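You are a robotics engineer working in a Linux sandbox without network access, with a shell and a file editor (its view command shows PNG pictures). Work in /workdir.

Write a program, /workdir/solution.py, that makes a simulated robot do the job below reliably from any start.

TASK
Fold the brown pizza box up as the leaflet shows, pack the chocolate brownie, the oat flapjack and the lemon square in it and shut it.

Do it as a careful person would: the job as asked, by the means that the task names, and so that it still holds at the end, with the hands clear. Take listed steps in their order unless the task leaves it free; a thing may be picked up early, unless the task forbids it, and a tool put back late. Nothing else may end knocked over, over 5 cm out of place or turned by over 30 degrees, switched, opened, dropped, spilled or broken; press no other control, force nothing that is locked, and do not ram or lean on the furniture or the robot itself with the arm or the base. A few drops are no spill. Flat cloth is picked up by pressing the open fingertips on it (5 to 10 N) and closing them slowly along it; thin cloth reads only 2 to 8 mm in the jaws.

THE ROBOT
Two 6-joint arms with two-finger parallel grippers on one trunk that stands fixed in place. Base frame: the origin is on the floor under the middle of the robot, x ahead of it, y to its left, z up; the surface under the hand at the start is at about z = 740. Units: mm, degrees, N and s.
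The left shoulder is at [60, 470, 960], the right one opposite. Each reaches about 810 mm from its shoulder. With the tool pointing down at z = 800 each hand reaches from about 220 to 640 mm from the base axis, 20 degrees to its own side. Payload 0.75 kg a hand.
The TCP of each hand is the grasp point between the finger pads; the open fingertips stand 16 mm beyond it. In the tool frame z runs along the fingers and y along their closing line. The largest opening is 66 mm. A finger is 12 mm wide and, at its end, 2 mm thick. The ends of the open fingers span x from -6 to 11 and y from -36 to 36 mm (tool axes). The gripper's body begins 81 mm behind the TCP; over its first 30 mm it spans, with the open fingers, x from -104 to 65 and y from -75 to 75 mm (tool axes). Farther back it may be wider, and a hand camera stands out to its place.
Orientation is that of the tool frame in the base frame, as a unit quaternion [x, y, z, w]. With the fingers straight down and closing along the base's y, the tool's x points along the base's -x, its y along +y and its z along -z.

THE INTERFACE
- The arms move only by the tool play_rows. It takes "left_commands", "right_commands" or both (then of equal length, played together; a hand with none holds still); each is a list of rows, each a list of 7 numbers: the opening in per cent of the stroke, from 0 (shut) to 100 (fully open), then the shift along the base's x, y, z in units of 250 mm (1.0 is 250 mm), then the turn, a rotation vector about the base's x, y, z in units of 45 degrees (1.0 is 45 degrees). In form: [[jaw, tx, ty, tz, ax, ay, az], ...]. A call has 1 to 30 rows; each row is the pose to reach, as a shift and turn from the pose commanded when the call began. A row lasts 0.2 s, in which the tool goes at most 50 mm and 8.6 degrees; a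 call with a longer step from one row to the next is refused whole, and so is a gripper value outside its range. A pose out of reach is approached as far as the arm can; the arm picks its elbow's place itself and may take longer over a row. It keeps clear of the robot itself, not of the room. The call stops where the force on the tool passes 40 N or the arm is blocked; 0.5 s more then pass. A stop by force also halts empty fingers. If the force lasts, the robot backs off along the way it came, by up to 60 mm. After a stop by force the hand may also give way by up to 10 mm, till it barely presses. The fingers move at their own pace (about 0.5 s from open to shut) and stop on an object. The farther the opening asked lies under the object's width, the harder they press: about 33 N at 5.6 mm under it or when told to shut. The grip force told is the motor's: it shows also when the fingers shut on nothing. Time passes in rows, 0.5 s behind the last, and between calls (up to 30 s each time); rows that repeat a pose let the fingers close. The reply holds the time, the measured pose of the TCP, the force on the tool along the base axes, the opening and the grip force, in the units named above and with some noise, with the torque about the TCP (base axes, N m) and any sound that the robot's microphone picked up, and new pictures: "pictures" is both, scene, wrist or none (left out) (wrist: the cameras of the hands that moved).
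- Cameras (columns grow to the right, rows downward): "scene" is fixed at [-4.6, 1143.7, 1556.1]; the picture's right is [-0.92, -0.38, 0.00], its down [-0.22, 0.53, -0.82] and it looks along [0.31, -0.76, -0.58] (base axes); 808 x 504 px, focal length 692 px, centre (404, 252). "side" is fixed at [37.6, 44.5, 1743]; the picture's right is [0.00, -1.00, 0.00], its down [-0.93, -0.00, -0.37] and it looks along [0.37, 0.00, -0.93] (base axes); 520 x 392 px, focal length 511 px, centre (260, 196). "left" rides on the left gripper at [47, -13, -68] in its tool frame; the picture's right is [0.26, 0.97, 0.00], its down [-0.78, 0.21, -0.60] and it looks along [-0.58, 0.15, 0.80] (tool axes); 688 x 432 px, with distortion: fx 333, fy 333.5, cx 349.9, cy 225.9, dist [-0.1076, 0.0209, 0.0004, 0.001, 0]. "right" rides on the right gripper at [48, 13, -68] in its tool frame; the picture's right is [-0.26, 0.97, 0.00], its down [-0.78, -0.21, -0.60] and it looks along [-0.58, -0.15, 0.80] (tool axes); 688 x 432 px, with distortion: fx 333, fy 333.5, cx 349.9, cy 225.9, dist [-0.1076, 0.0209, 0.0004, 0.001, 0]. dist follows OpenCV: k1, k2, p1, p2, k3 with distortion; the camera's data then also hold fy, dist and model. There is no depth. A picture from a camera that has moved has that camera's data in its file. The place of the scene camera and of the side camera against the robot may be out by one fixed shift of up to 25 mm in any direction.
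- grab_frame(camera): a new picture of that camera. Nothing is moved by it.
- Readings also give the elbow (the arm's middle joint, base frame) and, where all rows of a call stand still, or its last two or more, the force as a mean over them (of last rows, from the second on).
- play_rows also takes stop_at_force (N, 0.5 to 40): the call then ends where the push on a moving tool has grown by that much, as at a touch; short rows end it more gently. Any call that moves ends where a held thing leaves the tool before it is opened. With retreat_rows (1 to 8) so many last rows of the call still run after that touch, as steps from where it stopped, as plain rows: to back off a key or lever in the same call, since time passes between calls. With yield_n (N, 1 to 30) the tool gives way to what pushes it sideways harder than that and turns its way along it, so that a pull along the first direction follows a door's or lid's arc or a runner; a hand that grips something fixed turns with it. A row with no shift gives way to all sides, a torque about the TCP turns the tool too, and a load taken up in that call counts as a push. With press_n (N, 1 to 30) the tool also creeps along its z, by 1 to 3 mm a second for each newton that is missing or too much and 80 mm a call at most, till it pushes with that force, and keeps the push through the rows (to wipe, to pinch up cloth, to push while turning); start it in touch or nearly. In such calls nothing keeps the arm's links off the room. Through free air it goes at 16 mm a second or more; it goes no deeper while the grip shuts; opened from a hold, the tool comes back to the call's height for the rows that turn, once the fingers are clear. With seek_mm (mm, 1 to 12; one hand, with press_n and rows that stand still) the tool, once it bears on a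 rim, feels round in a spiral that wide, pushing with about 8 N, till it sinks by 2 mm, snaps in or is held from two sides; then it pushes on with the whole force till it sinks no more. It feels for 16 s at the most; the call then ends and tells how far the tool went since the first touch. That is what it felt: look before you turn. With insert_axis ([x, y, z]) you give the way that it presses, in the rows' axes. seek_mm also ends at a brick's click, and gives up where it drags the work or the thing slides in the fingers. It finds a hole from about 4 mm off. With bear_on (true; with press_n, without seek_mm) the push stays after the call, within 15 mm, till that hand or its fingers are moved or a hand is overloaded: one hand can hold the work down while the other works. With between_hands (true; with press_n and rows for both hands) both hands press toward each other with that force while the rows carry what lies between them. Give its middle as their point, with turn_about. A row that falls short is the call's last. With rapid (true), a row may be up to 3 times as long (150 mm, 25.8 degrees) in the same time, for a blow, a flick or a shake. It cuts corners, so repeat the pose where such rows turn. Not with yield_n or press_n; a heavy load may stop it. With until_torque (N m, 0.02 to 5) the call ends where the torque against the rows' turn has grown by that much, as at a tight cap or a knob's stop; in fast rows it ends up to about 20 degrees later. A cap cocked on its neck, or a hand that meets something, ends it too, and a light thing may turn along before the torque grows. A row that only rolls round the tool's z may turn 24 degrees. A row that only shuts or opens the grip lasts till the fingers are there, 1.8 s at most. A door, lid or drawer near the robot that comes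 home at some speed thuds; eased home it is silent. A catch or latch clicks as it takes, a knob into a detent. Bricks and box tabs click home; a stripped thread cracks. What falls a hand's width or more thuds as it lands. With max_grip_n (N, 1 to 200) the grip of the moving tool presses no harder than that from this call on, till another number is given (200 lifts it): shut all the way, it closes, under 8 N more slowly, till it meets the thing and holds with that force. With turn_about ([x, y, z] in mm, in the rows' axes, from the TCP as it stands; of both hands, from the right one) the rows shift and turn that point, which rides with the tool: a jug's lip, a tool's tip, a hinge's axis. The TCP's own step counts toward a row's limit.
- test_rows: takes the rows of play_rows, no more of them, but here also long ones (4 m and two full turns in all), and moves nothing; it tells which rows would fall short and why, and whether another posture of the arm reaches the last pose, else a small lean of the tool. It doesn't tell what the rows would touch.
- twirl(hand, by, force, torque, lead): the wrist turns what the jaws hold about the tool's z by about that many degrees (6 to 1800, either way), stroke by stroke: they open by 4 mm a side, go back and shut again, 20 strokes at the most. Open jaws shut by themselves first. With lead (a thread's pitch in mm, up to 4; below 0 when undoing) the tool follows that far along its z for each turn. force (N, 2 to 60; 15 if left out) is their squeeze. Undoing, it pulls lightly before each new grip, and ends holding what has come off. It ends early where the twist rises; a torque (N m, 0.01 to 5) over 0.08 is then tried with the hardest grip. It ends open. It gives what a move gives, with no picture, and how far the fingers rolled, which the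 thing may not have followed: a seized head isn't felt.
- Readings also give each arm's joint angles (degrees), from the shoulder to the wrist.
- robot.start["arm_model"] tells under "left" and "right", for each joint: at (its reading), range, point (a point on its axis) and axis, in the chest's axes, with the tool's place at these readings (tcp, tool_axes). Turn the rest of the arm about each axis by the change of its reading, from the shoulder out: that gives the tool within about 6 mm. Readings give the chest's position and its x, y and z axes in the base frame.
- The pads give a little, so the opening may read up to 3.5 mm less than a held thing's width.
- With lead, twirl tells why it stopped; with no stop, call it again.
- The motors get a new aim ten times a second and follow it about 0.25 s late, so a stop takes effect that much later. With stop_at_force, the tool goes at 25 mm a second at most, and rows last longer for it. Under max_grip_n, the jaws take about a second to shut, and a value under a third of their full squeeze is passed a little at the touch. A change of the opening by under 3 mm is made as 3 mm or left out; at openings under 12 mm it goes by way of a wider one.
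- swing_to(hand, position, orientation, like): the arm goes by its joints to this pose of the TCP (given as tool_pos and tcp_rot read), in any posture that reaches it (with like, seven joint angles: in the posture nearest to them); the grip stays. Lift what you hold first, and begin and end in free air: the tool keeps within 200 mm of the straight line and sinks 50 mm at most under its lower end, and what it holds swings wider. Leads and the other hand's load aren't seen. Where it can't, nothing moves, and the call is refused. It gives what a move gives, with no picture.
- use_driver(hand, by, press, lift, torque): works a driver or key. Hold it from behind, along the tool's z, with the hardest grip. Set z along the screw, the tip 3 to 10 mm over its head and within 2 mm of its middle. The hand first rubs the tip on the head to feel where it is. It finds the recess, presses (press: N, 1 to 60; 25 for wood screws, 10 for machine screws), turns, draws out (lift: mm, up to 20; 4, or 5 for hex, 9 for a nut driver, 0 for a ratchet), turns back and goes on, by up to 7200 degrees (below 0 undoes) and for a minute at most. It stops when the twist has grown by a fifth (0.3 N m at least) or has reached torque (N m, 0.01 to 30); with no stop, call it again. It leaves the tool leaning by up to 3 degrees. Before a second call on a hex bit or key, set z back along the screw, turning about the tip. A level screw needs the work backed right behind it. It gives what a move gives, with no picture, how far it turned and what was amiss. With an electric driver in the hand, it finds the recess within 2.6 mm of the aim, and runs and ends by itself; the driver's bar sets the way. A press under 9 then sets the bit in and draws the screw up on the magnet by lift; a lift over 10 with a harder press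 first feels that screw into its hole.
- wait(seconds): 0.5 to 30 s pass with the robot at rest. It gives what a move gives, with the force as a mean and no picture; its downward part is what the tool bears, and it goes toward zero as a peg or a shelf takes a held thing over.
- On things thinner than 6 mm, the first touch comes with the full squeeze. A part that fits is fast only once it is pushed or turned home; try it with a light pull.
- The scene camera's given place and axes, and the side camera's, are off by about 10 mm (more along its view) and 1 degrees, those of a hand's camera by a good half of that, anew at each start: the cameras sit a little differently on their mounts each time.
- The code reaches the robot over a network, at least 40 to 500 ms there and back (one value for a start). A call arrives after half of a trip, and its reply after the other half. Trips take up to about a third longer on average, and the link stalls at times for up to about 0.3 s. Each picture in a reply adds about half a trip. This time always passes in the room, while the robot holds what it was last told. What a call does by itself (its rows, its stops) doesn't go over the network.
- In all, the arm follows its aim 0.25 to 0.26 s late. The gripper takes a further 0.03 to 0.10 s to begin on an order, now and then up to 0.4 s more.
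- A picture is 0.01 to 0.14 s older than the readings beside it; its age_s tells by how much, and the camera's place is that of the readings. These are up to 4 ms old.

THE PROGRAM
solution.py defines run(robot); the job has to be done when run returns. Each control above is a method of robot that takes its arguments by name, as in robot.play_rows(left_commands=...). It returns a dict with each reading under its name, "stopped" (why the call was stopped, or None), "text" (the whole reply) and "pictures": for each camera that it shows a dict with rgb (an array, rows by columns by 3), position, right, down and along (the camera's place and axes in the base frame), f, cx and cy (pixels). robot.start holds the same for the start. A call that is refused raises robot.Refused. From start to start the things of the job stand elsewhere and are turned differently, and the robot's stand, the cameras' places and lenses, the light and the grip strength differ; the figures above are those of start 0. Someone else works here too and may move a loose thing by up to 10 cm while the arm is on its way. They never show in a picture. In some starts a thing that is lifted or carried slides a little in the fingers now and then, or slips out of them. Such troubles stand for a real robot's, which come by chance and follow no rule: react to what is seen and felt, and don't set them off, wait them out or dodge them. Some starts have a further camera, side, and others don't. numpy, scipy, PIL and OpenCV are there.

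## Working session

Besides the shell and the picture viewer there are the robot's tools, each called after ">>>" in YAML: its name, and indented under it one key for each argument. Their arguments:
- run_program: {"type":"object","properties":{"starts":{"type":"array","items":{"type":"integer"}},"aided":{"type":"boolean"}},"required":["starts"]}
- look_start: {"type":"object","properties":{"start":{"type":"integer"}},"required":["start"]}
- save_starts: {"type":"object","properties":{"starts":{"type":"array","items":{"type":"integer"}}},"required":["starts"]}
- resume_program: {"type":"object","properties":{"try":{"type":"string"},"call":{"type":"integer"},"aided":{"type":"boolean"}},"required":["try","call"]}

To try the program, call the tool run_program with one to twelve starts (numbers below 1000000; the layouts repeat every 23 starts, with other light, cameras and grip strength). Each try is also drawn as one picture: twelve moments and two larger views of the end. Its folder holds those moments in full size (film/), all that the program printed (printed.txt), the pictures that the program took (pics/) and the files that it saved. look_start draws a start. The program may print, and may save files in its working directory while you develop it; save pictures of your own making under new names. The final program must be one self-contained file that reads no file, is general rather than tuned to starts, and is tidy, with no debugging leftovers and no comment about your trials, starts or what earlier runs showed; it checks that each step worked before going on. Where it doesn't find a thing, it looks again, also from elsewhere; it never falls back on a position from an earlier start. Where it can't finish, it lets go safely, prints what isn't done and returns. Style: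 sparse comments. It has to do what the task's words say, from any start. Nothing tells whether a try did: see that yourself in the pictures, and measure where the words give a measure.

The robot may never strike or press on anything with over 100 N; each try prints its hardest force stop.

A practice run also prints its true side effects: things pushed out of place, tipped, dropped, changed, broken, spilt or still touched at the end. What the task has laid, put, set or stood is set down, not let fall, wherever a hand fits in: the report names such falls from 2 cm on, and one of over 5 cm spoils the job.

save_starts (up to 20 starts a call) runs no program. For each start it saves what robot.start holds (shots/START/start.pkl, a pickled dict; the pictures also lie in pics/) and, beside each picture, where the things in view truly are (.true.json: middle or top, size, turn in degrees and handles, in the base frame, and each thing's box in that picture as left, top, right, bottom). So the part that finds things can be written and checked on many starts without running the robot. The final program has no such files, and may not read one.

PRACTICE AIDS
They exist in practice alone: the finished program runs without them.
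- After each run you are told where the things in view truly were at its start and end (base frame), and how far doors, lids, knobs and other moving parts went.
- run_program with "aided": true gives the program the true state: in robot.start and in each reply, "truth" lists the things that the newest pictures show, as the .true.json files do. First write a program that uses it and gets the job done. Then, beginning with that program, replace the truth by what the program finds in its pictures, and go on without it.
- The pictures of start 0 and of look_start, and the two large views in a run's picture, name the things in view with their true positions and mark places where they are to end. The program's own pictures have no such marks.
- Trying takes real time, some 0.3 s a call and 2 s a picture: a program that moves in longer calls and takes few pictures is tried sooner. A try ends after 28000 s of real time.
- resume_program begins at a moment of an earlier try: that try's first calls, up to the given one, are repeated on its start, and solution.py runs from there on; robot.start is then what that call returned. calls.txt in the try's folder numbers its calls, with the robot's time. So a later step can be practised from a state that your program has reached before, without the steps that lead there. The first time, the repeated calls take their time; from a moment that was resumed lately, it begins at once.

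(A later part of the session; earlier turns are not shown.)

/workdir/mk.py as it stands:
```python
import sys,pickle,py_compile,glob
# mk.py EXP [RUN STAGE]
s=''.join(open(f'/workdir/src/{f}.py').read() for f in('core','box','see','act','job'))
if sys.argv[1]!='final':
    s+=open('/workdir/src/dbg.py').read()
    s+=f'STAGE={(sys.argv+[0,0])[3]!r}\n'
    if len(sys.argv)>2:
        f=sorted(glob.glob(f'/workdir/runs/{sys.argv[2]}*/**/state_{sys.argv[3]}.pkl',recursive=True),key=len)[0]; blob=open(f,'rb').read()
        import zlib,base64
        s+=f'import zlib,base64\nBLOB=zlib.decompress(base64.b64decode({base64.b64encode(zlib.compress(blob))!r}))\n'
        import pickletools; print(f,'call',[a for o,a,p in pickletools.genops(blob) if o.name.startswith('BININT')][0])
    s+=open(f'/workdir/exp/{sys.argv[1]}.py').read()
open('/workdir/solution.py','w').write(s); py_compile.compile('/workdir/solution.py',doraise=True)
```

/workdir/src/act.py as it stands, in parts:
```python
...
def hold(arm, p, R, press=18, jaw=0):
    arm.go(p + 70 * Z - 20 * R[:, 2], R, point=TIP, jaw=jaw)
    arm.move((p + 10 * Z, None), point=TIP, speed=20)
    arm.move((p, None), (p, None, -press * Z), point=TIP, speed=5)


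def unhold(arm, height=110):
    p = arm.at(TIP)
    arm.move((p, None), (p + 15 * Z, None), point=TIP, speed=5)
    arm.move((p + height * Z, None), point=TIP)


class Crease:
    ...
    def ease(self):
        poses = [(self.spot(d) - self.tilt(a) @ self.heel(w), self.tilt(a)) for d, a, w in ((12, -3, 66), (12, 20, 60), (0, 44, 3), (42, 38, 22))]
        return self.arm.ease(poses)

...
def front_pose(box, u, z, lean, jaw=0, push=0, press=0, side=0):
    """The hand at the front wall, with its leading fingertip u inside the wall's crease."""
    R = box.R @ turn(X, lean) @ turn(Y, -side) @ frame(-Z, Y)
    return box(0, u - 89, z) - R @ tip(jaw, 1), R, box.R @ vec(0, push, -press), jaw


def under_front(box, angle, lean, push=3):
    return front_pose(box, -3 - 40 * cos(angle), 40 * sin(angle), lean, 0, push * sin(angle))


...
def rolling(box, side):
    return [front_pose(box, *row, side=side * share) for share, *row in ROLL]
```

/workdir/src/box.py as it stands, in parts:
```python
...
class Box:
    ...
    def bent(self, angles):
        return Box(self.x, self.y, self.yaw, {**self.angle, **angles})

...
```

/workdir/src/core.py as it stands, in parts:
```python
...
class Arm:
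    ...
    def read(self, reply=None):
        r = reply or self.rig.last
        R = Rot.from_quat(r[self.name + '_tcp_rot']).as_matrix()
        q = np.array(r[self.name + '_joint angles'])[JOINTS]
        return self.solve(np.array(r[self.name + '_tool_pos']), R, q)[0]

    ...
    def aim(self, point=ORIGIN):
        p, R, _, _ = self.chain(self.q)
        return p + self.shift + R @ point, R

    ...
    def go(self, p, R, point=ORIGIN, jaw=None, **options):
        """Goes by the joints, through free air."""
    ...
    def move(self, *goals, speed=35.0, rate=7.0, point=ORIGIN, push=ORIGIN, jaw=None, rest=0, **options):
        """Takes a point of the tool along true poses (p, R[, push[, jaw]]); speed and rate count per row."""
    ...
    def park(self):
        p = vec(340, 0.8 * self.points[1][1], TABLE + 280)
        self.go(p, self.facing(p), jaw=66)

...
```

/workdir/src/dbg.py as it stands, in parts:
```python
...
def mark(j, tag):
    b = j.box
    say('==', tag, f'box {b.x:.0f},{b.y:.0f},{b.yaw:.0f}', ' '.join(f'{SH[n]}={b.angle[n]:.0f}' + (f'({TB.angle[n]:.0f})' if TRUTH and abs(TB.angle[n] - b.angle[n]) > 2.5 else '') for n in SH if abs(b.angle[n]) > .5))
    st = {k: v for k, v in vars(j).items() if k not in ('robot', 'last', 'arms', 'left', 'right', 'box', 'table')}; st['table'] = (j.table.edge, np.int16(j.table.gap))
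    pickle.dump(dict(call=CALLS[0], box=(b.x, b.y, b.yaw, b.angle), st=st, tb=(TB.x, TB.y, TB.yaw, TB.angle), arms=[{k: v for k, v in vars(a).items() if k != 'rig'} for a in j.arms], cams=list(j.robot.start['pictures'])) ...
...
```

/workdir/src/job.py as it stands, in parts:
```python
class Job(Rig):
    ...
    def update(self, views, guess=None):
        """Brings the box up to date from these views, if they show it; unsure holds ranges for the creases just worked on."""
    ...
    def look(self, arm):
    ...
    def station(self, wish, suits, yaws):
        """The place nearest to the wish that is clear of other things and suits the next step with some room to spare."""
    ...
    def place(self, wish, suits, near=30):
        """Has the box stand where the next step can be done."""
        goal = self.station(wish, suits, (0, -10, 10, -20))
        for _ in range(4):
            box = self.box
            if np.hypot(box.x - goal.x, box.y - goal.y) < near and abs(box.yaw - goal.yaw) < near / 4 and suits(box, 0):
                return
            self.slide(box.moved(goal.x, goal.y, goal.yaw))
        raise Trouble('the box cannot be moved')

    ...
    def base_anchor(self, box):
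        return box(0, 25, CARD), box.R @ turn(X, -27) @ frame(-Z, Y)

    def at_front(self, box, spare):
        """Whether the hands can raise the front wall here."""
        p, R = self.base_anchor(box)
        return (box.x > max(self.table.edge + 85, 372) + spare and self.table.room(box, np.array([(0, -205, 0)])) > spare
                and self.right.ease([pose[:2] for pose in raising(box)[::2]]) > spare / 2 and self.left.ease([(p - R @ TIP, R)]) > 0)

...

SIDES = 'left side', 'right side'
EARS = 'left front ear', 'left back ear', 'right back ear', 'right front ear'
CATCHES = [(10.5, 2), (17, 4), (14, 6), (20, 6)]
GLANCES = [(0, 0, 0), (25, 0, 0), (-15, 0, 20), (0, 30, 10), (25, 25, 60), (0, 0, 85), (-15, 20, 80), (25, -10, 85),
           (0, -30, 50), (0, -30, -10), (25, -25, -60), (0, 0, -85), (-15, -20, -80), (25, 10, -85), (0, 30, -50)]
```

```bash
cd /workdir; cat dev/act.py; ls dev; cat runs/076_start16/detail.txt | tail -n +60 | cut -c1-170 | tail -90
```

```text
TIP = vec(3.5, 0, 16)


def tip(jaw, side, back=0.0):
    return vec(3.5, side * (jaw / 2 + back), 16)


def cos(a):
    return np.cos(np.radians(a))


def sin(a):
    return np.sin(np.radians(a))


class Crease:
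    """Poses of a hand that works on a panel whose parent lies flat; side tells which finger is the inner one."""

    def __init__(self, arm, box, name, places, length):
        self.arm, self.box, self.name, self.length = arm, box, name, length
        _, self.hinge, self.out, _ = PANELS[name]
        ranked = []
        for self.along in places:
            for self.lean in (0, -8, 8, -15, 15):
                for self.side in (1, -1):
                    poses = [(self.spot(8) - self.tilt(a) @ tip(30, self.side), self.tilt(a)) for a in np.linspace(-3, 44, 10)]
                    room = arm.ease(poses)
                    ranked.append((min(room, 20) - abs(self.lean) / 2 - 50 * (room < 0), room, self.along, self.lean, self.side))
        _, self.room, self.along, self.lean, self.side = max(ranked)
        print(name, round(self.room), self.along, self.lean, self.side)
        arm.go(self.spot(12) + 80 * Z, self.tilt(0), point=self.heel(66), jaw=66)

    @property
    def inward(self):
        return -self.box.R @ self.out

    def spot(self, d):
        return self.box(*(self.hinge + self.along * abs(np.cross(self.out, Z)) - self.out * (d + 2) + CARD / 2 * Z))

    def tilt(self, a):
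        return turn(np.cross(Z, self.inward), a) @ turn(self.inward, self.lean) @ frame(-Z, self.side * self.inward)

    def heel(self, jaw):
        return tip(jaw, self.side, 2) + 5.6 * np.sign(round(self.tilt(0)[2, 0], 2)) * -X

    def foot(self):
        p = self.arm.at(self.heel(self.arm.width()))
        return vec(*p[:2], TABLE + CARD)

    def land(self, d, press, step=3.0):
        arm, h, p = self.arm, self.heel(66), self.spot(d)
        a = -step / 1.15
        arm.move((p + 10 * Z, self.tilt(a)), point=h, speed=15, jaw=66)
        arm.move((p, None), (p, None, -press * Z), point=h, speed=5)
        for _ in range(2):
            gap = arm.at(h)[2] - arm.at(h * (1, -1, 1))[2] - step
            if abs(gap) < 0.25:
                break
            a += gap / 1.2
            arm.move((p, self.tilt(a)), point=h, push=-press * Z)

    def rock(self, p, path, **options):
        """With the inner fingertip staying on p, goes through (tilt, jaw, press)."""
        return self.arm.move(*[(p - self.tilt(a) @ self.heel(w), self.tilt(a), -f * Z, w) for a, w, f in path], **options)

    def release(self, a, press):
        w, p = self.arm.width(), self.foot()
        self.rock(p, [(a * (1 - t), w + (66 - w) * t, press * min(0.5, 1 - t)) for t in (0.2, 0.4, 0.6, 0.8, 1)], jaw=w)
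        self.arm.move((p + 10 * Z, None), point=self.heel(66))

    def lift(self, enough=9, press=19, strokes=0):
        """One fingertip holds the parent down, the other takes the panel's edge up, till the jaws can shut it upright."""
        arm, down = self.arm, -press * Z
        for _ in range(9):
            DEBUG(arm, None, 'rest')
            self.land(min(18, 60.5 - self.length * cos(min(30, 14 * strokes))), press)
            grip = 10.5 if strokes < 2 or enough < 9 else 16
            arm.move((arm.aim()[0] + 4.5 * self.inward, None), push=down, jaw=0, max_grip_n=grip, rest=2)
            if strokes:
                arm.grip(0, rows=1)
            w, p = arm.width(), self.foot() + self.inward
            if w < 30 and strokes:
                DEBUG(arm, self.heel(w), 'shut')
                return
            if w > 30:
                slow = [] if strokes else [(p - self.tilt(a) @ self.heel(w), self.tilt(a)) for a in np.arange(-1, 12, 1.8)]
                arm.move(*slow, (p - self.tilt(40) @ self.heel(w - 5), self.tilt(40)), rate=3.5, push=down)
                DEBUG(arm, self.heel(arm.width()), f'stroke {w}')
                strokes += strokes > 0 or arm.width() > 30 and arm.squeeze() > 3
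            self.release(40 * (w > 30), press)
            if strokes == enough:
                return
        raise Trouble(f'the {self.name} does not come up')

    def bend(self, tilt):
        """Clamps the upright panel and lays it over."""
        arm, p = self.arm, self.foot()
        arm.move((p, self.tilt(0)), point=self.heel(3), push=-7 * Z, max_grip_n=200, rest=1)
        arm.move((p, self.tilt(tilt)), point=self.heel(3), rate=4, push=-7 * Z)
        DEBUG(arm, TIP, 'deep')
        arm.move((p, self.tilt(0)), point=self.heel(3), rate=5, push=-4 * Z)
        arm.move((p - 12 * self.inward + 6 * Z, None, ORIGIN, 50), point=TIP, speed=12)

    def sweep(self, d, start, tilt, jaw, press=20, dwell=0, end=None):
        """With the inner fingertip standing d from the crease, the outer one takes the raised panel over toward it."""
        arm, p = self.arm, self.spot(d)
        arm.move((p + 10 * Z, self.tilt(4)), point=self.heel(66), speed=15, jaw=66, max_grip_n=200)
        arm.move((p, None), (p, None, -press * Z), point=self.heel(66), speed=5)
        path = []
        for a in np.arange(start, 100, 8):
            t = np.clip(a - 55, 4, tilt)
            path.append((t, min(66, d * cos(t) + self.length * cos(a - t) + 2), press))
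        path += [(tilt, w, press) for w in np.linspace(path[-1][1], jaw, 12)]
        if end:
            path += [(a, w, press) for a, w in np.linspace((tilt, jaw), end, 5)]
        self.rock(p, path, rest=1)
        if dwell:
            arm.rig.note(arm.rig.robot.wait(seconds=dwell))
        DEBUG(arm, self.heel(arm.width()), 'swept')
        self.rock(p, [(tilt, w, f) for w, f in zip(np.linspace(jaw, 66, 8), np.linspace(press, 4, 8))] + [(10, 66, 0)])

    def leave(self):
        self.arm.move((self.arm.aim()[0] + 85 * Z, self.tilt(0)), speed=20)


def slide(arm, box, x, y, yaw):
    R = max((box.R @ frame(-Z, s * X) for s in (1, -1)), key=lambda R: arm.ease([(box(-90, 0, 40), R)]))
    arm.go(box(-94, 0, 90), R, point=TIP, jaw=44)
    arm.move((box(-94, 0, 14), None), point=TIP, speed=15)
    arm.move((box(-84, 0, 14), None, ORIGIN, 0), point=TIP, speed=3, max_grip_n=20, rest=2)
    goal = Box(x, y, yaw)
    arm.move((goal(-84, 0, 14), turn(Z, yaw - box.yaw) @ R), point=TIP, speed=15, rate=3)
    arm.move((goal(-93, 0, 14), None, ORIGIN, 40), point=TIP, speed=3)
    arm.move((goal(-93, 0, 100), None), point=TIP, speed=20)


def leaning(arm, p, lean):
    """The tool tipped toward its own shoulder, with the closing line level."""
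    across = unit(np.cross(Z, p - arm.points[1]))
    return turn(across, -lean) @ frame(-Z, np.cross(across, Z))


def hold(arm, p, R, press=18, jaw=0):
    arm.go(p + 70 * Z - 20 * R[:, 2], R, point=TIP, jaw=jaw)
    arm.move((p + 10 * Z, None), point=TIP, speed=20)
    arm.move((p, None), (p, None, -press * Z), point=TIP, speed=5)


def unhold(arm, height=110):
    p = arm.at(TIP)
    arm.move((p, None), (p + 15 * Z, None), point=TIP, speed=5)
    arm.move((p + height * Z, None), point=TIP)


def on_panel(box, name, p, **angles):
    """Where a point of a panel, given as it lies flat, is at these angles of the creases."""
    shape = Box(box.x, box.y, box.yaw)
    shape.angle = {**box.angle, **{k.replace('_', ' '): a for k, a in angles.items()}}
    R, t = shape.frames()[name]
    return R @ p + t


def fold_ear(arm, box, sx, sy, peak=168, dwell=0):
    name = f"{'left' if sx < 0 else 'right'} {'front' if sy < 0 else 'back'} ear"

    def pin(a, gap=0):
        return on_panel(box, name, vec(sx * 130, sy * 118, -10 - gap), **{name: a}) - 20 * Z

    start = box.angle[name]
    Q = max((box.R @ frame(-Z, s * X) for s in (1, -1)), key=lambda Q: arm.ease([(pin(a) - Q @ TIP, Q) for a in (start, 90, peak)]))
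    arm.go(pin(start, 8) + 60 * Z, Q, point=TIP, jaw=0)
    arm.move((pin(start, 8), None), point=TIP, speed=15)
    arm.move(*[(pin(a), None) for a in np.linspace(start, peak, 16)], point=TIP, rest=2)
    if dwell:
        arm.rig.note(arm.rig.robot.wait(seconds=dwell))
    DEBUG(arm, TIP, 'ear')
    arm.move(*[(pin(a), None) for a in np.linspace(peak, 90, 8)], (pin(90) + 60 * Z, None), point=TIP, speed=15)
    DEBUG(arm, None, 'ear')


def front_pose(box, u, z, lean, jaw, push=0, press=0, x=-35, side=0):
    Q = box.R @ turn(X, lean) @ turn(Y, -side) @ frame(-Z, Y)
    return box(x, u - 89, z) - Q @ tip(jaw, 1), Q, box.R @ vec(0, push, -press), jaw


def play_front(R, box, parts, **kw):
    for part in parts:
        R.move(*[front_pose(box, *p, **kw) for p in part], speed=4, rate=3, rest=1)
        DEBUG(R, tip(R.width(), 1), 'roll')


def crease_roll(g, box):
    L, R = g.left, g.right
    hold(L, box(15, -97, 3), box.R @ turn(X, -42) @ frame(-Z, Y), 20)
    DEBUG(L, TIP, 'hold')
    R.go(*front_pose(box, -150, 70, 44, 0)[:2], jaw=0)
    R.move(front_pose(box, -112, 4, 44, 0), speed=12, max_grip_n=200)
    arc = [(-48 - 40 * cos(a), 6 + 40 * sin(a), 44, 0) for a in range(15, 146, 13)]
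    play_front(R, box, [[(-92, 4, 44, 0)] + arc[:4], arc[4:8], arc[8:], arc[-2:2:-1] + [(-100, 40, 44, 0)]])
    unhold(L, 90)


def roll(g, box):
    L, R = g.left, g.right
    side = next(s for s in range(0, 40, 5) if R.ease([front_pose(box, 30, 10, -3, 30, x=0, side=s)[:2]]) > 0)
    print('side', side)
    hold(L, box(0, 25, 3), box.R @ turn(X, -27) @ frame(-Z, Y), 20)
    DEBUG(L, TIP, 'hold')
    R.go(*front_pose(box, -100, 70, 48, 0, x=0)[:2], jaw=0)
    R.move(front_pose(box, -75, 4, 48, 0, x=0), speed=12, max_grip_n=200)
    arc = [(-3 - 40 * cos(a), 40 * sin(a), 48, 0, 3 * sin(a)) for a in (10, 22, 34, 46, 58)]
    play_front(R, box, [[(-58, 3, 48, 0), (-50, 3, 48, 0, 3)] + arc + [(-16, 50, 45, 8, 3), (0, 62, 42, 25, 3), (18, 66, 38, 42, 2)]], x=0)
    for t, p in ((0, (24.5, 60, 33, 44, 0, 4)), (.3, (28, 50, 22, 41, 0, 7)), (.7, (29.5, 39, 10, 38, -2, 8)), (1, (25.5, 28.5, 2, 31, -2, 6)), (1, (16.5, 21, -1, 20, 0, 4)),
                 (1, (12, 19, -1, 13, 0, 3)), (1, (9, 18, -1, 8, 0, 3)), (1, (8, 18, -1, 0, 0, 3)), (1, (24, 19, -1, 40))):
        play_front(R, box, [[p]], x=0, side=side * t)


def lid_pose(box, back, lid, p, Q):
    """A pose that rides on the lid, given as the lid lies flat."""
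    shape = Box(box.x, box.y, box.yaw)
    shape.angle.update(back=back, lid=lid)
    R, t = shape.frames()['lid']
    return R @ p + t, R @ Q


def lift_lid(L, box):
    p, path = vec(-80, 245, 14), np.linspace(0, 72, 12)
    turns = [turn(X, -47) @ frame(-Z, s * X) for s in (1, -1)]
    rooms = [L.ease([lid_pose(box, a, 0, p - Q @ TIP, Q) for a in path]) for Q in turns]
    print(rooms)
    Q = turns[np.argmax(rooms)]
    L.go(*lid_pose(box, 0, 0, p + 70 * Z, Q), point=TIP, jaw=24)
    L.move(lid_pose(box, 0, 0, p, Q), point=TIP, speed=15)
    L.grip(0, rows=3, max_grip_n=15)
    for part in (path[:4], path[4:8], path[8:]):
        L.move(*[lid_pose(box, a, 0, p, Q) for a in part], point=TIP)
        DEBUG(L, TIP, 'lid')
    L.rig.note(L.rig.robot.wait(seconds=20))
    L.move(*[lid_pose(box, a, 0, p, Q) for a in np.linspace(72, 42, 8)], point=TIP)
    L.grip(24)
    L.move(lid_pose(box, 40, 0, p + vec(0, 45, 50), Q), point=TIP, speed=15)
    DEBUG(L, TIP, 'let go')


def lid_push(box, angle, side, gap=0.0):
    """Where shut fingers stand to bear the lid from behind at this angle from the table."""
    back, lean = min(angle, 90), np.interp(angle, (0, 100, 180), (42, 42, 15))
    Q = box.R @ turn(X, -lean) @ frame(-Z, side * X)
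    up, away = box.R @ vec(0, sin(lean), cos(lean)), box.R @ vec(0, cos(lean), -sin(lean))
    if angle < 90 - lean:
        return lid_pose(box, back, 0, vec(0, 306.5, 0), Q)[0] - 25 * up + (6 + gap) * away, Q
    reach = np.interp(angle, (100, 180), (281.5, 298))
    return lid_pose(box, back, angle - back, vec(0, reach, -gap - 6 * abs(sin(angle + lean))), Q)[0], Q


def push_lid(L, box, start, stops):
    side = max((1, -1), key=lambda s: L.ease([lid_push(box, a, s) for a in np.linspace(start, 180, 12)]))
    p, Q = lid_push(box, start, side, 30)
    L.go(p - 50 * Q[:, 2] + 90 * Z, Q, point=TIP, jaw=0)
    L.move((p - 50 * Q[:, 2], Q), (p, Q), point=TIP, speed=20)
    for end in stops:
        L.move(*[lid_push(box, a, side) for a in np.linspace(start, end, int(abs(end - start) / 4) + 2)], point=TIP)
        DEBUG(L, TIP, f'push {end}')
        start = end
        yield side


def either(arm, p, Q):
    """Of the two ways round, the one that leaves the joints more room."""
    return max((Q, Q @ turn(Z, 180)), key=lambda S: arm.ease([(p - S @ TIP, S)]))


def tuck(g, box):
    L, R = g.left, g.right
    Q, low, back = box.R @ turn(X, 44) @ frame(-Z, Y), tip(32, -1), box.R @ Y

    def finger(lid, flap, gap=0):
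        return on_panel(box, 'flap', vec(0, 334, -gap), back=90, lid=lid, flap=flap)

    rest = box.angle['flap']
    R.move((box(0, -150, 110), None), (box(0, -150, 150), Q, ORIGIN, 32), point=TIP, speed=25)
    R.move((finger(60, rest, 35), Q), (finger(60, rest, 12), None), point=low, speed=15)
    R.move((finger(60, rest), None), (finger(68, rest + 10), None, -2 * Z), point=low, speed=5, rest=1)
    DEBUG(R, low, 'on flap')
    p = L.at(TIP)
    L.move((p + 50 * Z, None), point=TIP, speed=15)
    S = max((box.R @ turn(X, -10) @ frame(-Z, s * X) for s in (1, -1)), key=lambda S: np.trace(S.T @ L.aim()[1]))
    print('tool x', S[:, 0] @ box.R)
    L.move((box(0, 130, 120), S, ORIGIN, 60), (box(0, 130, 8), None), point=TIP, speed=20)
    stop = box(0, 106, 2)
    L.move((stop + 4 * Z, None), (stop, None, -20 * Z), point=TIP, speed=6, rest=1)
    DEBUG(L, TIP, 'stop')
    f = 0
    for lid, flap in [(70, a) for a in np.arange(rest + 20, 101, 8)] + [(72, 101)] * 3 + [(75, 101), (78, 101), (80, 100)]:
        box.x, box.y, box.yaw = TB.x, TB.y, TB.yaw
        goal = finger(lid, flap)
        f = np.clip(f + 0.14 * (goal - R.at(low)) @ back, 0, 12)
        R.move((goal, None), point=low, push=f * back - 2 * Z, speed=5, rest=1)
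        DEBUG(R, low, f'tuck {lid} {flap:.0f} f{f:.1f} want {box.local(goal).round()} L {TB.local(L.at(TIP)).round()}')
    high = tip(32, 1)
    p = R.at(high)
    R.move((p - Q @ tip(52, 1), None, -3 * Z, 52), speed=3, rest=1)
    DEBUG(R, tip(52, 1), 'off')
    R.move((box(0, -60, 62), None), point=tip(52, 1), speed=4, push=-4 * Z, rest=1)
    DEBUG(R, tip(52, 1), 'down')
    R.move((box(0, -60, 51), None), point=tip(52, 1), speed=4, push=-4 * Z, rest=1)
    DEBUG(R, tip(52, 1), 'down')
    g.note(g.robot.wait(seconds=20))
    R.move((box(0, -65, 70), None), (box(0, -90, 130), None), point=tip(52, 1), speed=10)
    DEBUG(R, TIP, 'up')
    L.move((L.at(TIP), None), (box(0, 125, 10), None), (box(0, 135, 130), None), point=TIP, speed=15)
act.py
an1.py
an2.py
an3.py
an4.py
an5.py
an6.py
base0.py
box.py
cmds.py
core.py
dbg.py
e1.py
e10.py
e11.py
e12.py
e13.py
e14.py
e15.py
e16.py
e17.py
e18.py
e19.py
e2.py
e20.py
e21.py
e22.py
e23.py
e24.py
e25.py
e26.py
e27.py
e28.py
e29.py
e3.py
e30.py
e31.py
e32.py
e33.py
e34.py
e35.py
e36.py
e37.py
e4.py
e5.py
e6.py
e7.py
e8.py
e9.py
k1.py
kin.py
mk.sh
mont.py
off.py
pl1.py
pnp0.py
templ.py
top.py
util.py
257 bend.leave.move l[ -16 -141  114] F[ 0  1 -5] w50/0
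258 view.snap.grip l[ -16 -141  116] F[ 2 -2 -3] w66/0
258 see 0.00 400,254,-1 WT=35(5) IW=0(57) RFE=71(89) LBE=65(90) RBE=69(90)
259 look.gaze.go l[-81  83 208] F[ 6 -2  1] w66/0
260 view.snap.grip l[-82  83 208] F[ 7 -2  1] w66/0
261 look.gaze.go l[-63 144 215] F[6 0 2] w66/0
262 view.snap.grip l[-63 144 215] F[ 6 -1  1] w66/0
262 see 0.94 399,273,-0 WT=30(5) IW=0(57) RFE=69(89) LBE=66(90) RBE=68(90)
263 fold.peek.go l[ -19 -161  116] F[-8  7  0] w66/0
264 stroke.land.move l[ -20 -156   10] F[1 0 3] w66/0
265 land.touch.move l[ -19 -156    2] F[ 0  1 30] w65/0
266 fold.stroke.move l[ -20 -150    2] F[ 3 -3 13] w48/1 T 398,267,-1
267 fold.stroke.grip l[ -18 -145    3] F[ 0  3 10] w19/6 T 399,260,0 WT=11 IW=75
268 fold.bend.move l[ -20 -143    3] F[ 7 -9  3] w5/33 T 399,268,-1 WT=16 IW=84
269 fold.bend.move l[ -20 -142    4] F[ 6 -6  5] w5/33 T 399,269,-1 WT=24
270 fold.bend.move l[ -20 -140    3] F[-7  4  8] w5/34 T 398,271,0 WT=14
271 fold.bend.move l[ -17 -145   10] F[-1  3 -3] w50/0 T 398,279,-1 WT=8 IW=57
272 bend.leave.move l[ -18 -144  114] F[ 1  0 -5] w50/0
273 view.snap.grip l[ -18 -145  115] F[ 2 -1 -5] w66/0
273 see 0.00 399,273,-0 WT=30(8) IW=0(57) RFE=69(88) LBE=66(90) RBE=68(89)
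274 look.gaze.go l[-83  78 208] F[ 5 -3  1] w66/0
275 view.snap.grip l[-84  79 208] F[ 6 -3  1] w66/0
276 look.gaze.go l[-65 142 214] F[ 6 -1  1] w66/0
277 view.snap.grip l[-66 142 214] F[ 6 -2  1] w66/0
277 see 0.93 399,284,-0 WT=32(8) IW=0(57) RFE=69(88) LBE=66(90) RBE=69(89)
278 fold.peek.go l[ -20 -156  115] F[-7  5  1] w66/0
279 stroke.land.move l[ -19 -155   11] F[-1  1  3] w66/0
280 land.touch.move l[ -19 -155    2] F[-5  7 25] w66/0
281 fold.stroke.move l[ -19 -149    2] F[ 2 -3 15] w50/1 T 398,278,-1
282 fold.stroke.grip l[ -17 -142    2] F[-1  4 21] w23/13 T 399,272,0 WT=12 IW=71
283 fold.bend.move l[ -19 -137    3] F[ 6 -8  3] w5/33 T 397,284,-1 WT=22 IW=78
284 fold.bend.move l[ -19 -136    4] F[ 5 -6  3] w5/33 T 398,285,-1 WT=30
285 fold.bend.move l[ -19 -135    3] F[-7  5 10] w5/33 T 397,287,0 WT=20 IW=79
286 fold.bend.move l[ -16 -141   10] F[-2  2 -2] w50/0 T 397,291,0 WT=11 IW=58
287 bend.leave.move l[ -17 -140  114] F[ 0  0 -6] w50/0
288 view.snap.grip l[ -17 -140  115] F[ 1 -1 -5] w66/0
288 see 0.00 399,284,-0 WT=32(11) IW=0(58) RFE=69(88) LBE=66(90) RBE=69(89)
289 look.gaze.go l[-84  77 210] F[ 6 -3  0] w66/0
290 view.snap.grip l[-85  77 209] F[ 6 -3  0] w66/0
291 look.gaze.go l[-67 140 215] F[6 0 2] w66/0
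292 view.snap.grip l[-68 140 215] F[6 0 1] w66/0
292 see 0.94 398,295,-0 WT=33(11) IW=0(58)
293 fold.peek.go l[ -17 -151  115] F[-8  5  0] w66/0
294 stroke.land.move l[ -20 -154   11] F[-1  2  3] w66/0
295 land.touch.move l[ -20 -155    2] F[-2  2 26] w65/0
296 fold.stroke.move l[ -20 -150    2] F[ 2 -3 14] w52/1 T 397,289,0
297 fold.stroke.grip l[ -18 -142    2] F[-2  4 21] w24/12 T 398,283,0 WT=15 IW=66
298 fold.bend.move l[ -20 -137    4] F[ 7 -9  4] w5/33 T 397,295,-1 WT=25 IW=74
299 fold.bend.move l[ -20 -136    4] F[ 6 -6  2] w5/33 T 397,296,-1 WT=34
300 fold.bend.move l[ -20 -134    4] F[-5  4 10] w5/33 T 396,299,0 WT=24 IW=76
301 fold.bend.move l[ -18 -140   10] F[-2  1 -3] w50/0 T 397,298,0 FW=1 WT=13 IW=58
302 bend.leave.move l[ -19 -140  114] F[ 0  0 -4] w50/0
303 view.snap.grip l[ -19 -140  114] F[ 1 -2 -4] w66/0
303 see 0.00 398,295,-0 WT=33(13) IW=0(58)
304 look.gaze.go l[-87  75 209] F[ 6 -3  2] w66/0
305 view.snap.grip l[-87  75 209] F[ 6 -3  2] w66/0
306 look.gaze.go l[-71 139 215] F[6 0 1] w66/0
307 view.snap.grip l[-71 139 215] F[ 5 -1  0] w66/0
307 see 0.98 398,304,0 WT=72(13) IW=0(58)
308 fold.peek.go l[ -20 -149  116] F[-6  7  0] w66/0
309 place.slide.go l[-93  -1  89] F[ 6 -4 -2] w44/0
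310 place.slide.move l[-92   1  14] F[ 0 -1  4] w44/0
311 place.slide.move l[-83   0  14] F[-4  3  2] w2/33 T 398,298,0 LS=90
312 place.slide.move l[-82 -92  14] F[-5  4  3] w2/21 T 399,206,0
313 place.slide.move l[-91 -93  13] F[ 6 -5 -5] w40/0 LS=86
314 place.slide.move l[-91 -92 112] F[ 1 -1 -4] w40/0
315 look.gaze.go l[-76  90 209] F[ 6 -4 -1] w66/0
316 view.snap.grip l[-76  90 209] F[ 6 -3 -1] w66/0
317 look.gaze.go l[-49 150 215] F[ 6 -2  1] w66/0
318 view.snap.grip l[-49 150 215] F[ 5 -1  0] w66/0
318 see 1.01 401,211,0 WT=73(13) IW=0(57)
319 front_wall.hold.go l[ 2 35 90] F[-6  2  1] w0/6
320 front_wall.hold.move l[ 0 25 12] F[-6  3  4] w0/6
321 front_wall.hold.move l[ 1 24  3] F[ 2 -1 27] w0/6 T 400,206,0
322 persist.front_wall.go r[  -3 -194   58] F[-7 -6  3] w0/26
323 persist.front_wall.move r[  -1 -165    1] F[-6 -8  5] w0/26
324 persist.front_wall.move r[   9 -101   39] F[ -8 -14   3] w0/26 T 405,214,4 FW=68 WT=14 LFE=91
325 persist.front_wall.move r[  6 -95  37] F[ -9 -15   3] w0/26 FW=75
326 persist.front_wall.wait FW=78
327 persist.front_wall.move r[   0 -169   36] F[ 8 10 -5] w0/26 FW=44
328 persist.front_wall.move r[   1 -199  126] F[ 8  9 -3] w0/25
329 front_wall.park.go r[ -66 -587  263] F[7 2 2] w66/0
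330 front_wall.unhold.move l[ 6 32 16] F[ 6 -2 -6] w0/6
331 front_wall.unhold.move l[  5  32 110] F[ 1  0 -6] w0/7
332 look.gaze.go l[-75  92 209] F[ 7 -4  0] w66/0
333 view.snap.grip l[-75  92 209] F[ 7 -3  0] w66/0
334 look.gaze.go l[-48 151 214] F[ 7 -2  1] w66/0
335 view.snap.grip l[-48 151 214] F[ 7 -3  0] w66/0
335 see 1.03 406,219,4 FW=36(44) WT=72(14) IW=0(58)
335 == front_wall box 406,219,4 LS=86 RS=81 FW=36(44) WT=72(14) LFE=90 RFE=87 LBE=90 RBE=91
```

```bash
cd /workdir; cat runs/076_start16/detail.txt | cut -c1-170 | sed -n 20,62p; cat dev/e30.py | head -60; ls runs/076_start16 runs/076_start16/film
```

```text
168 ears.fold_ear.move l[67 49 29] F[-9  4  2] w2/33 T 399,225,0 z0 t1 FW=0 IW=0 RBE=154
169 ears.fold_ear.wait T 399,225,0
170 ears.fold_ear.move l[48 86 87] F[-1  0 -6] w26/0 T 400,226,0 RS=81 RBE=91
171 ears.unhold.move r[  48 -166   12] F[10 10 -6] w0/25
172 ears.unhold.move r[  47 -167   56] F[ 1  0 -5] w0/26
173 ears.hold.go r[ -51 -176   86] F[ 8 10 -3] w0/25
174 ears.hold.move r[ -51 -166   11] F[-5 -8  4] w0/26
175 ears.hold.move r[ -51 -164    4] F[ 3  4 22] w0/26 T 401,228,0
176 ears.fold_ear.go l[  91 -125   88] F[-12   9   0] w36/0
177 ears.fold_ear.move l[  92 -126   28] F[ 1 -1  2] w36/0
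178 ears.fold_ear.move l[  87 -124   27] F[ 15 -13   1] w2/33 T 400,228,0 z2 t0 RS=90 FW=-1 IW=1 RFE=-3
179 ears.fold_ear.move l[ 67 -48  27] F[-9  6  1] w2/33 T 400,228,0 RS=89 RFE=152
180 ears.fold_ear.wait T 401,227,0
181 ears.fold_ear.move l[ 47 -86  87] F[ 1 -1 -5] w26/0 RS=81 RFE=90
182 ears.unhold.move r[ -53 -167   13] F[ 5  6 -6] w0/26
183 ears.unhold.move r[ -52 -165   60] F[ 4  5 -5] w0/26
184 ears.withdraw.move r[ -52 -166   59] F[0 0 2] w0/26
185 ears.withdraw.move r[ -52 -178   92] F[ 7  9 -6] w0/25
186 ears.withdraw.move r[ -51 -178  178] F[ 1  1 -5] w0/26
187 withdraw.park.go r[ -63 -607  263] F[8 3 2] w66/0
188 look.gaze.go l[-78  87 210] F[ 6 -4  2] w66/0
189 view.snap.grip l[-79  88 209] F[ 6 -4  1] w66/0
190 look.gaze.go l[-54 148 214] F[ 7 -2  1] w66/0
191 view.snap.grip l[-54 148 214] F[ 5 -1  0] w66/0
191 see 1.05 402,233,0 LFE=90(92) RFE=87(90) LBE=89(92) RBE=93(91)
191 == ears box 402,233,0 LS=85 RS=81 LFE=90 RFE=87 LBE=89(92) RBE=93
192 fold.hover.go l[ -22 -159  116] F[-6  9  0] w66/0
193 view.snap.grip l[ -21 -159  116] F[-6  7 -1] w66/0
193 see 1.09 403,231,-0 
194 stroke.land.move l[ -21 -162   10] F[-6  8  2] w66/0
195 land.touch.move l[ -20 -163    2] F[-4  7 28] w65/0 T 401,228,0
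196 fold.stroke.move l[ -20 -162    2] F[  7 -10  11] w59/10 T 401,225,0 FW=-0
197 stroke.roll.move l[ -20 -163    2] F[ 4 -6 12] w59/9 WT=1
198 fold.stroke.grip l[ -20 -163    3] F[ 5 -6 12] w59/9
199 stroke.roll.move l[ -25 -147   10] F[-1  0  3] w13/0 T 400,226,-1 WT=0 IW=-0 LFE=105
200 stroke.rock.move l[ -22 -173    4] F[-7  9  6] w66/0 T 399,228,0 LS=85 LFE=92
201 fold.stroke.move l[ -25 -174  114] F[ 1 -1 -5] w66/0 T 399,227,0
202 view.snap.grip l[ -25 -174  114] F[ 0 -1 -4] w66/0
202 see 0.96 402,232,-0 WT=-0(0)
203 stroke.land.move l[ -20 -163   10] F[ 1 -2  3] w66/0
204 land.touch.move l[ -19 -163    2] F[-6  8 26] w65/0
205 fold.stroke.move l[ -19 -161    2] F[ 3 -6 12] w59/7
206 stroke.roll.move l[ -19 -161    3] F[ 5 -6 14] w59/7
@guard
def run(robot):
    g=setup(robot,CAL17); L,R=g.left,g.right; peek(g)
    for n,places,end in(('left wing',(10,30,-10),(28,16)),('right wing',(10,30,-10),(28,16)),('flap',(0,20,-20),(24,14))):
        c=Crease(L,TB,n,places,39); c.lift(strokes=1); c.bend(44); DEBUG(L,None,'bent'); c.sweep(42,68,38,22,press=18,end=end,dwell=30); c.leave(); DEBUG(L,None,'rest')
    peek(g)
runs/076_start16:
calls.txt
detail.txt
film
film.png
log.pkl
pics
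printed.txt
solution.py
state_ears.pkl
state_front_wall.pkl

runs/076_start16/film:
00_430s.png
01_457s.png
02_511s.png
03_540s.png
04_571s.png
05_634s.png
06_670s.png
07_752s.png
08_794s.png
09_847s.png
10_954s.png
11_976s.png
```

```bash
cd /workdir; cat runs/076_start16/detail.txt | cut -c1-170 | sed -n 62,118p
```

```text
206 stroke.roll.move l[ -19 -161    3] F[ 5 -6 14] w59/7
207 fold.stroke.grip l[ -20 -164    3] F[ 6 -7 13] w47/12 T 399,230,0 IW=2
208 stroke.roll.move l[ -20 -158   19] F[ 2 -3 15] w43/16 T 399,231,0 WT=7 IW=34 LFE=100
209 stroke.rock.move l[ -18 -174    3] F[-8 10  5] w64/1 T 400,232,0 WT=-0 IW=12 LFE=92
210 fold.stroke.move l[ -19 -174  114] F[ 0  0 -5] w66/0 T 400,231,0
211 view.snap.grip l[ -19 -175  115] F[ 0 -1 -4] w66/0
211 see 1.00 402,235,0 WT=7(-0) IW=0(12)
212 stroke.land.move l[ -18 -162   10] F[ 1 -1  4] w66/0
213 land.touch.move l[ -18 -162    2] F[-5  7 28] w65/0
214 fold.stroke.move l[ -18 -161    2] F[ 5 -8 10] w59/9 T 400,230,0
215 fold.stroke.grip l[ -18 -161    2] F[ 5 -6  9] w59/9
216 stroke.roll.move l[ -21 -154   19] F[ 5 -5 11] w43/10 T 400,238,-1 WT=10 IW=40 LFE=101
217 stroke.rock.move l[ -19 -170    3] F[-7 10  6] w64/1 WT=-0 IW=16 LFE=92
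218 fold.stroke.move l[ -20 -171  115] F[ 0 -1 -4] w64/0
219 view.snap.grip l[ -20 -171  115] F[ 0  0 -6] w64/0
219 see 0.95 402,242,-0 WT=10(-0) IW=0(16)
220 stroke.land.move l[ -20 -162   10] F[ 1 -1  3] w64/0
221 land.touch.move l[ -19 -161    2] F[-3  3 29] w65/0
222 fold.stroke.move l[ -19 -160    2] F[ 3 -4  9] w57/9 T 400,236,-1
223 fold.stroke.grip l[ -20 -161    2] F[ 2 -4 10] w55/8
224 stroke.roll.move l[ -22 -155   18] F[ 3 -4 13] w41/9 T 400,243,-2 WT=9 IW=49 LFE=101
225 stroke.rock.move l[ -20 -172    4] F[-7  9  7] w64/0 WT=-0 IW=21 LFE=92
226 fold.stroke.move l[ -21 -171  114] F[ 1  0 -5] w64/0
227 view.snap.grip l[ -21 -172  115] F[ 1 -1 -5] w64/0
227 see 0.90 402,246,-1 WT=15(-0) IW=0(21) RFE=69(89) LBE=65(91) RBE=69(90)
228 stroke.land.move l[ -20 -161   10] F[ 0 -1  3] w64/0
229 land.touch.move l[ -19 -160    2] F[-7  8 26] w65/0
230 fold.stroke.move l[ -19 -158    2] F[ 6 -7 13] w56/9 T 400,241,-2
231 fold.stroke.grip l[ -19 -158    2] F[ 5 -6 14] w56/9
232 stroke.roll.move l[ -20 -152   17] F[ 0 -2 18] w41/9 T 400,247,-2 WT=6 IW=61 LFE=105 LBE=91
233 stroke.rock.move l[ -21 -170    3] F[-7  9  6] w66/0 T 399,250,-2 WT=-0 IW=28 LFE=92
234 fold.stroke.move l[ -20 -168  114] F[ 1  0 -4] w66/0 T 399,249,-2
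235 view.snap.grip l[ -20 -168  115] F[ 1  0 -5] w66/0
235 see 0.92 400,253,-1 WT=21(-0) IW=0(28) RFE=69(89) LBE=65(91) RBE=69(90)
236 stroke.land.move l[ -21 -159   10] F[ 1 -2  2] w66/0
237 land.touch.move l[ -20 -158    2] F[-3  3 28] w65/0
238 fold.stroke.move l[ -20 -155    2] F[ 4 -3 13] w53/8 T 399,247,-2 IW=34
239 fold.stroke.grip l[ -19 -153    2] F[ 2 -1 10] w41/4 T 400,248,-2 WT=4 IW=42 RBE=90
240 stroke.roll.move l[ -20 -145    6] F[ 3 -1 11] w2/17 T 399,247,-2 WT=16 IW=110 LFE=103 RFE=89
241 stroke.rock.move l[ -17 -176    4] F[-7  8  6] w66/0 T 399,249,-1 WT=0 IW=57 LFE=92
242 fold.stroke.move l[ -20 -177  115] F[ 0  0 -5] w66/0
243 view.snap.grip l[ -20 -177  116] F[ 1  0 -5] w66/0
243 see 0.00 400,253,-1 WT=21(0) IW=0(57) RFE=69(89) LBE=65(91) RBE=69(90)
244 look.gaze.go l[-81  84 209] F[ 7 -2  0] w66/0
245 view.snap.grip l[-82  84 208] F[ 5 -3  0] w66/0
246 look.gaze.go l[-62 143 214] F[ 6 -1  2] w66/0
247 view.snap.grip l[-62 143 214] F[ 7 -2  1] w66/0
247 see 0.96 400,254,-1 WT=35(0) IW=0(57) RFE=71(89) LBE=65(91) RBE=69(90)
248 fold.peek.go l[ -20 -179  117] F[-7  8  0] w66/0
249 stroke.land.move l[ -20 -155   10] F[ 1 -2  3] w66/0
250 land.touch.move l[ -19 -153    2] F[-3  3 28] w65/0
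251 fold.stroke.move l[ -19 -148    2] F[ 3 -2 14] w50/2 T 399,247,-1
252 fold.stroke.grip l[ -17 -143    3] F[ 2  1 16] w22/15 T 400,242,-1 WT=7 IW=80
253 fold.bend.move l[ -20 -139    3] F[ 7 -8  3] w5/33 T 399,253,-1 WT=13 IW=86
254 fold.bend.move l[ -20 -138    4] F[ 6 -8  2] w5/33 T 399,254,-2 WT=21 IW=88
255 fold.bend.move l[ -19 -136    4] F[-6  5 10] w4/33 T 398,257,-1 WT=14 IW=84
256 fold.bend.move l[ -16 -142   11] F[-5  5  0] w50/0 T 398,269,-1 WT=5 IW=57
```

```bash
cd /workdir; cat dev/e25.py dev/e26.py dev/e35.py dev/e37.py; sed -n 1,60p dev/util.py | head -80
```

```text
@guard
def run(robot):
    g=setup(robot,CAL17); L,R=g.left,g.right; peek(g)
    Q=TB.R@frame(-Z,X)
    if L.ease([(TB(0,-84,60),Q)])<0: Q=TB.R@frame(-Z,-X)
    p=TB(0,-84,53)
    L.go(p+50*Z,Q,point=TIP,jaw=0); L.move((p+5*Z,None),point=TIP,speed=10)
    for f in(5,10,15,20,25):
        r=L.move((p,None),point=TIP,push=-f*Z,speed=3,rest=2); DEBUG(L,TIP,f'press {f}'); print(TB.angle['top'],TB.angle['inner'],TB.angle['left side'])
        if 'click' in r['text']: print(r['text'])
    unhold(L,60); DEBUG(L,TIP,'up'); peek(g)
@guard
def run(robot):
    g=setup(robot,CAL17); L,R=g.left,g.right; peek(g)
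    Q=TB.R@frame(-Z,Y)
    p=TB(0,-85.5,16)
    L.go(p+70*Z,Q,point=TIP,jaw=30); L.move((p,None),point=TIP,speed=10); DEBUG(L,TIP,'down')
    for grip,f in((12,0),(12,8),(12,16),(20,16),(20,24),(8,10),(200,5)):
        r=L.move((L.at(TIP),None),point=TIP,push=-f*Z,speed=3,rest=3,jaw=0,max_grip_n=grip); DEBUG(L,TIP,f'grip {grip} press {f}'); print(TB.angle['top'],TB.angle['inner'],TB.angle['front'])
    L.move((L.at(TIP),None),point=TIP,jaw=30,rest=2); DEBUG(L,TIP,'open')
    unhold(L,90); DEBUG(L,TIP,'up'); peek(g)
def snap():
    box=Box(TB.x,TB.y,TB.yaw); box.angle=dict(TB.angle); return box
@guard
def run(robot):
    g=setup(robot,CAL17); L,R=g.left,g.right
    L.move((L.aim()[0]+60*Z,None),speed=15); peek(g)
    c=Crease(L,TB,'flap',(0,20,-20),39); c.lift(strokes=2); c.bend(6); c.leave(); peek(g); box=snap()
    hold(R, box(0, -85.5, 52), box.R @ turn(X, 44) @ frame(-Z, Y), 18); R.grip(0); DEBUG(R,TIP,'hold')
    for sx in(-1,1): fold_ear(L,TB,sx,1)
    unhold(R,60)
    p=TB(-15,-12,3); hold(R, p, leaning(R,p,27), 18); DEBUG(R,TIP,'hold')
    lift_lid(L,TB)
    for side in push_lid(L,TB,TB.angle["back"]+TB.angle["lid"],(100,)): pass
    g.note(robot.wait(seconds=20))
    L.move(*[lid_push(TB,a,side) for a in np.linspace(100,50,10)],lid_push(TB,50,side,30),point=TIP)
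    unhold(L,100); unhold(R); peek(g); box=snap()
    hold(R, box(0, -85.5, 52), box.R @ turn(X, 44) @ frame(-Z, Y), 18); DEBUG(R,TIP,'hold')
    for i,side in enumerate(push_lid(L,box,box.angle['back']+box.angle['lid'],(152,))): pass
    p,Q=R.pose(); R.move((p,None),(p-15*Q[:,2],None),speed=5); R.move((p-60*Q[:,2]-15*TB.R@Y,None)); DEBUG(L,TIP,'alone')
    tuck(g,snap()); peek(g); g.note(robot.wait(seconds=30)); peek(g); g.note(robot.wait(seconds=30)); peek(g)
def snap():
    box=Box(TB.x,TB.y,TB.yaw); box.angle=dict(TB.angle); return box
@guard
def run(robot):
    g=setup(robot,CAL17); L,R=g.left,g.right
    peek(g); TB.angle['back']=41; box=snap()
    p=box(0,-83,54)
    hold(R, p, either(R,p,box.R @ turn(X, 38) @ frame(-Z, X)), 18, jaw=0); DEBUG(R,TIP,'hold')
    for i,side in enumerate(push_lid(L,box,box.angle['back']+box.angle['lid'],(152,))): pass
    p,Q=R.pose(); R.move((p,None),(p-15*Q[:,2],None),speed=5); R.move((p-60*Q[:,2]-15*TB.R@Y,None)); DEBUG(L,TIP,'alone')
    tuck(g,snap()); peek(g); g.note(robot.wait(seconds=30)); peek(g); g.note(robot.wait(seconds=30)); peek(g)
import json,glob,numpy as np,pickle,cv2
np.set_printoptions(suppress=True,precision=2,linewidth=200)
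def truth(i):
    th={}
    for f in glob.glob(f'/workdir/shots/{i}/pics/*.true.json'):
        for t in json.load(open(f))['things']: th[t['name'].replace('brown pizza ','').replace('box ','')]=t
    return th
LOC={'left back ear':(-108.2,112.5),'left front ear':(-108.2,-115),'right back ear':(108.2,112.5),'right front ear':(108.2,-115),'box':(0,0),'left side':(-108.2,0),'right side':(108.2,0),'back wall':(0,113.2),'front wall':(0,-113.2),'inner wall':(0,-167.6),'lid':(0,221.2),'wall top':(0,-140.7)}
def boxpose(th):
    A=np.array([LOC[n] for n in LOC if n in th]);B=np.array([th[n]['centre'][:2] for n in LOC if n in th])
    a=A-A.mean(0);b=B-B.mean(0)
    yaw=np.arctan2((a[:,0]*b[:,1]-a[:,1]*b[:,0]).sum(),(a*b).sum())
    R=np.array([[np.cos(yaw),-np.sin(yaw)],[np.sin(yaw),np.cos(yaw)]])
    return np.r_[B.mean(0)-R@A.mean(0),yaw]
def start(i): return pickle.load(open(f'/workdir/shots/{i}/start.pkl','rb'))
def proj(c,P):
    Q=(P-c['position'])@np.c_[c['right'],c['down'],c['along']]
    x,y=Q[...,0]/Q[...,2],Q[...,1]/Q[...,2]
    if 'dist' in c:
        k1,k2,p1,p2,k3=c['dist']; r=x*x+y*y; g=1+k1*r+k2*r*r+k3*r**3
        x,y=x*g+2*p1*x*y+p2*(r+2*x*x),y*g+p1*(r+2*y*y)+2*p2*x*y
    return np.stack([c['f']*x+c['cx'],c.get('fy',c['f'])*y+c['cy']],-1)
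```

```bash
cd /workdir; python3 - <<'E'
import re
s=open('src/job.py').read()
s=s.replace('''

SIDES = 'left side', 'right side'
''','''
    def roll_lean(self, box, spare):
        """The least sideways lean with which the right hand can roll the front wall."""
        return next((side for side in (0, 10, 20, 30) if self.right.ease([pose[:2] for pose in rolling(box, side)[::2]]) > spare / 2), None)

    def roll(self):
        self.place((400, 130, 10), lambda box, spare: self.at_front(box, spare) and self.roll_lean(box, spare) is not None, near=60)
        box, arm = self.box, self.right
        hold(self.left, *self.base_anchor(box), 20)
        arm.go(*front_pose(box, -100, 90, 48)[:2], jaw=0)
        arm.move(front_pose(box, -75, 18, 48), speed=15, max_grip_n=200)
        way = rolling(box, self.roll_lean(box, 0))
        arm.move(*[under_front(box, angle, 48) for angle in (30, 44, 58)], *way[:3], speed=4, rate=3, rest=1)
        for pose in way[3:]:
            arm.move(pose, speed=4, rate=3, rest=1)
        arm.move((arm.aim()[0] + 70 * Z, None), speed=15)
        arm.park()
        unhold(self.left)
        self.box = box.bent(ROLLED)
        self.look(self.left)


ROLLED = {'front': 90, 'top': 90, 'inner': 90}
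SIDES = 'left side', 'right side'
''')
s=s.replace("goal = self.station(wish, suits, (0, -10, 10, -20))","goal = self.station(wish, suits, (0, -10, 10, -20, 20))")
open('src/job.py','w').write(s)
E
cat > exp/c.py <<'E'
@guard
def run(j):
    j.box.angle.update(top=14, inner=58, front=44)
    j.roll(); mark(j,'roll')
E
python3 mk.py c 076_start16 front_wall
```

```text
/workdir/runs/076_start16/state_front_wall.pkl call 335
```

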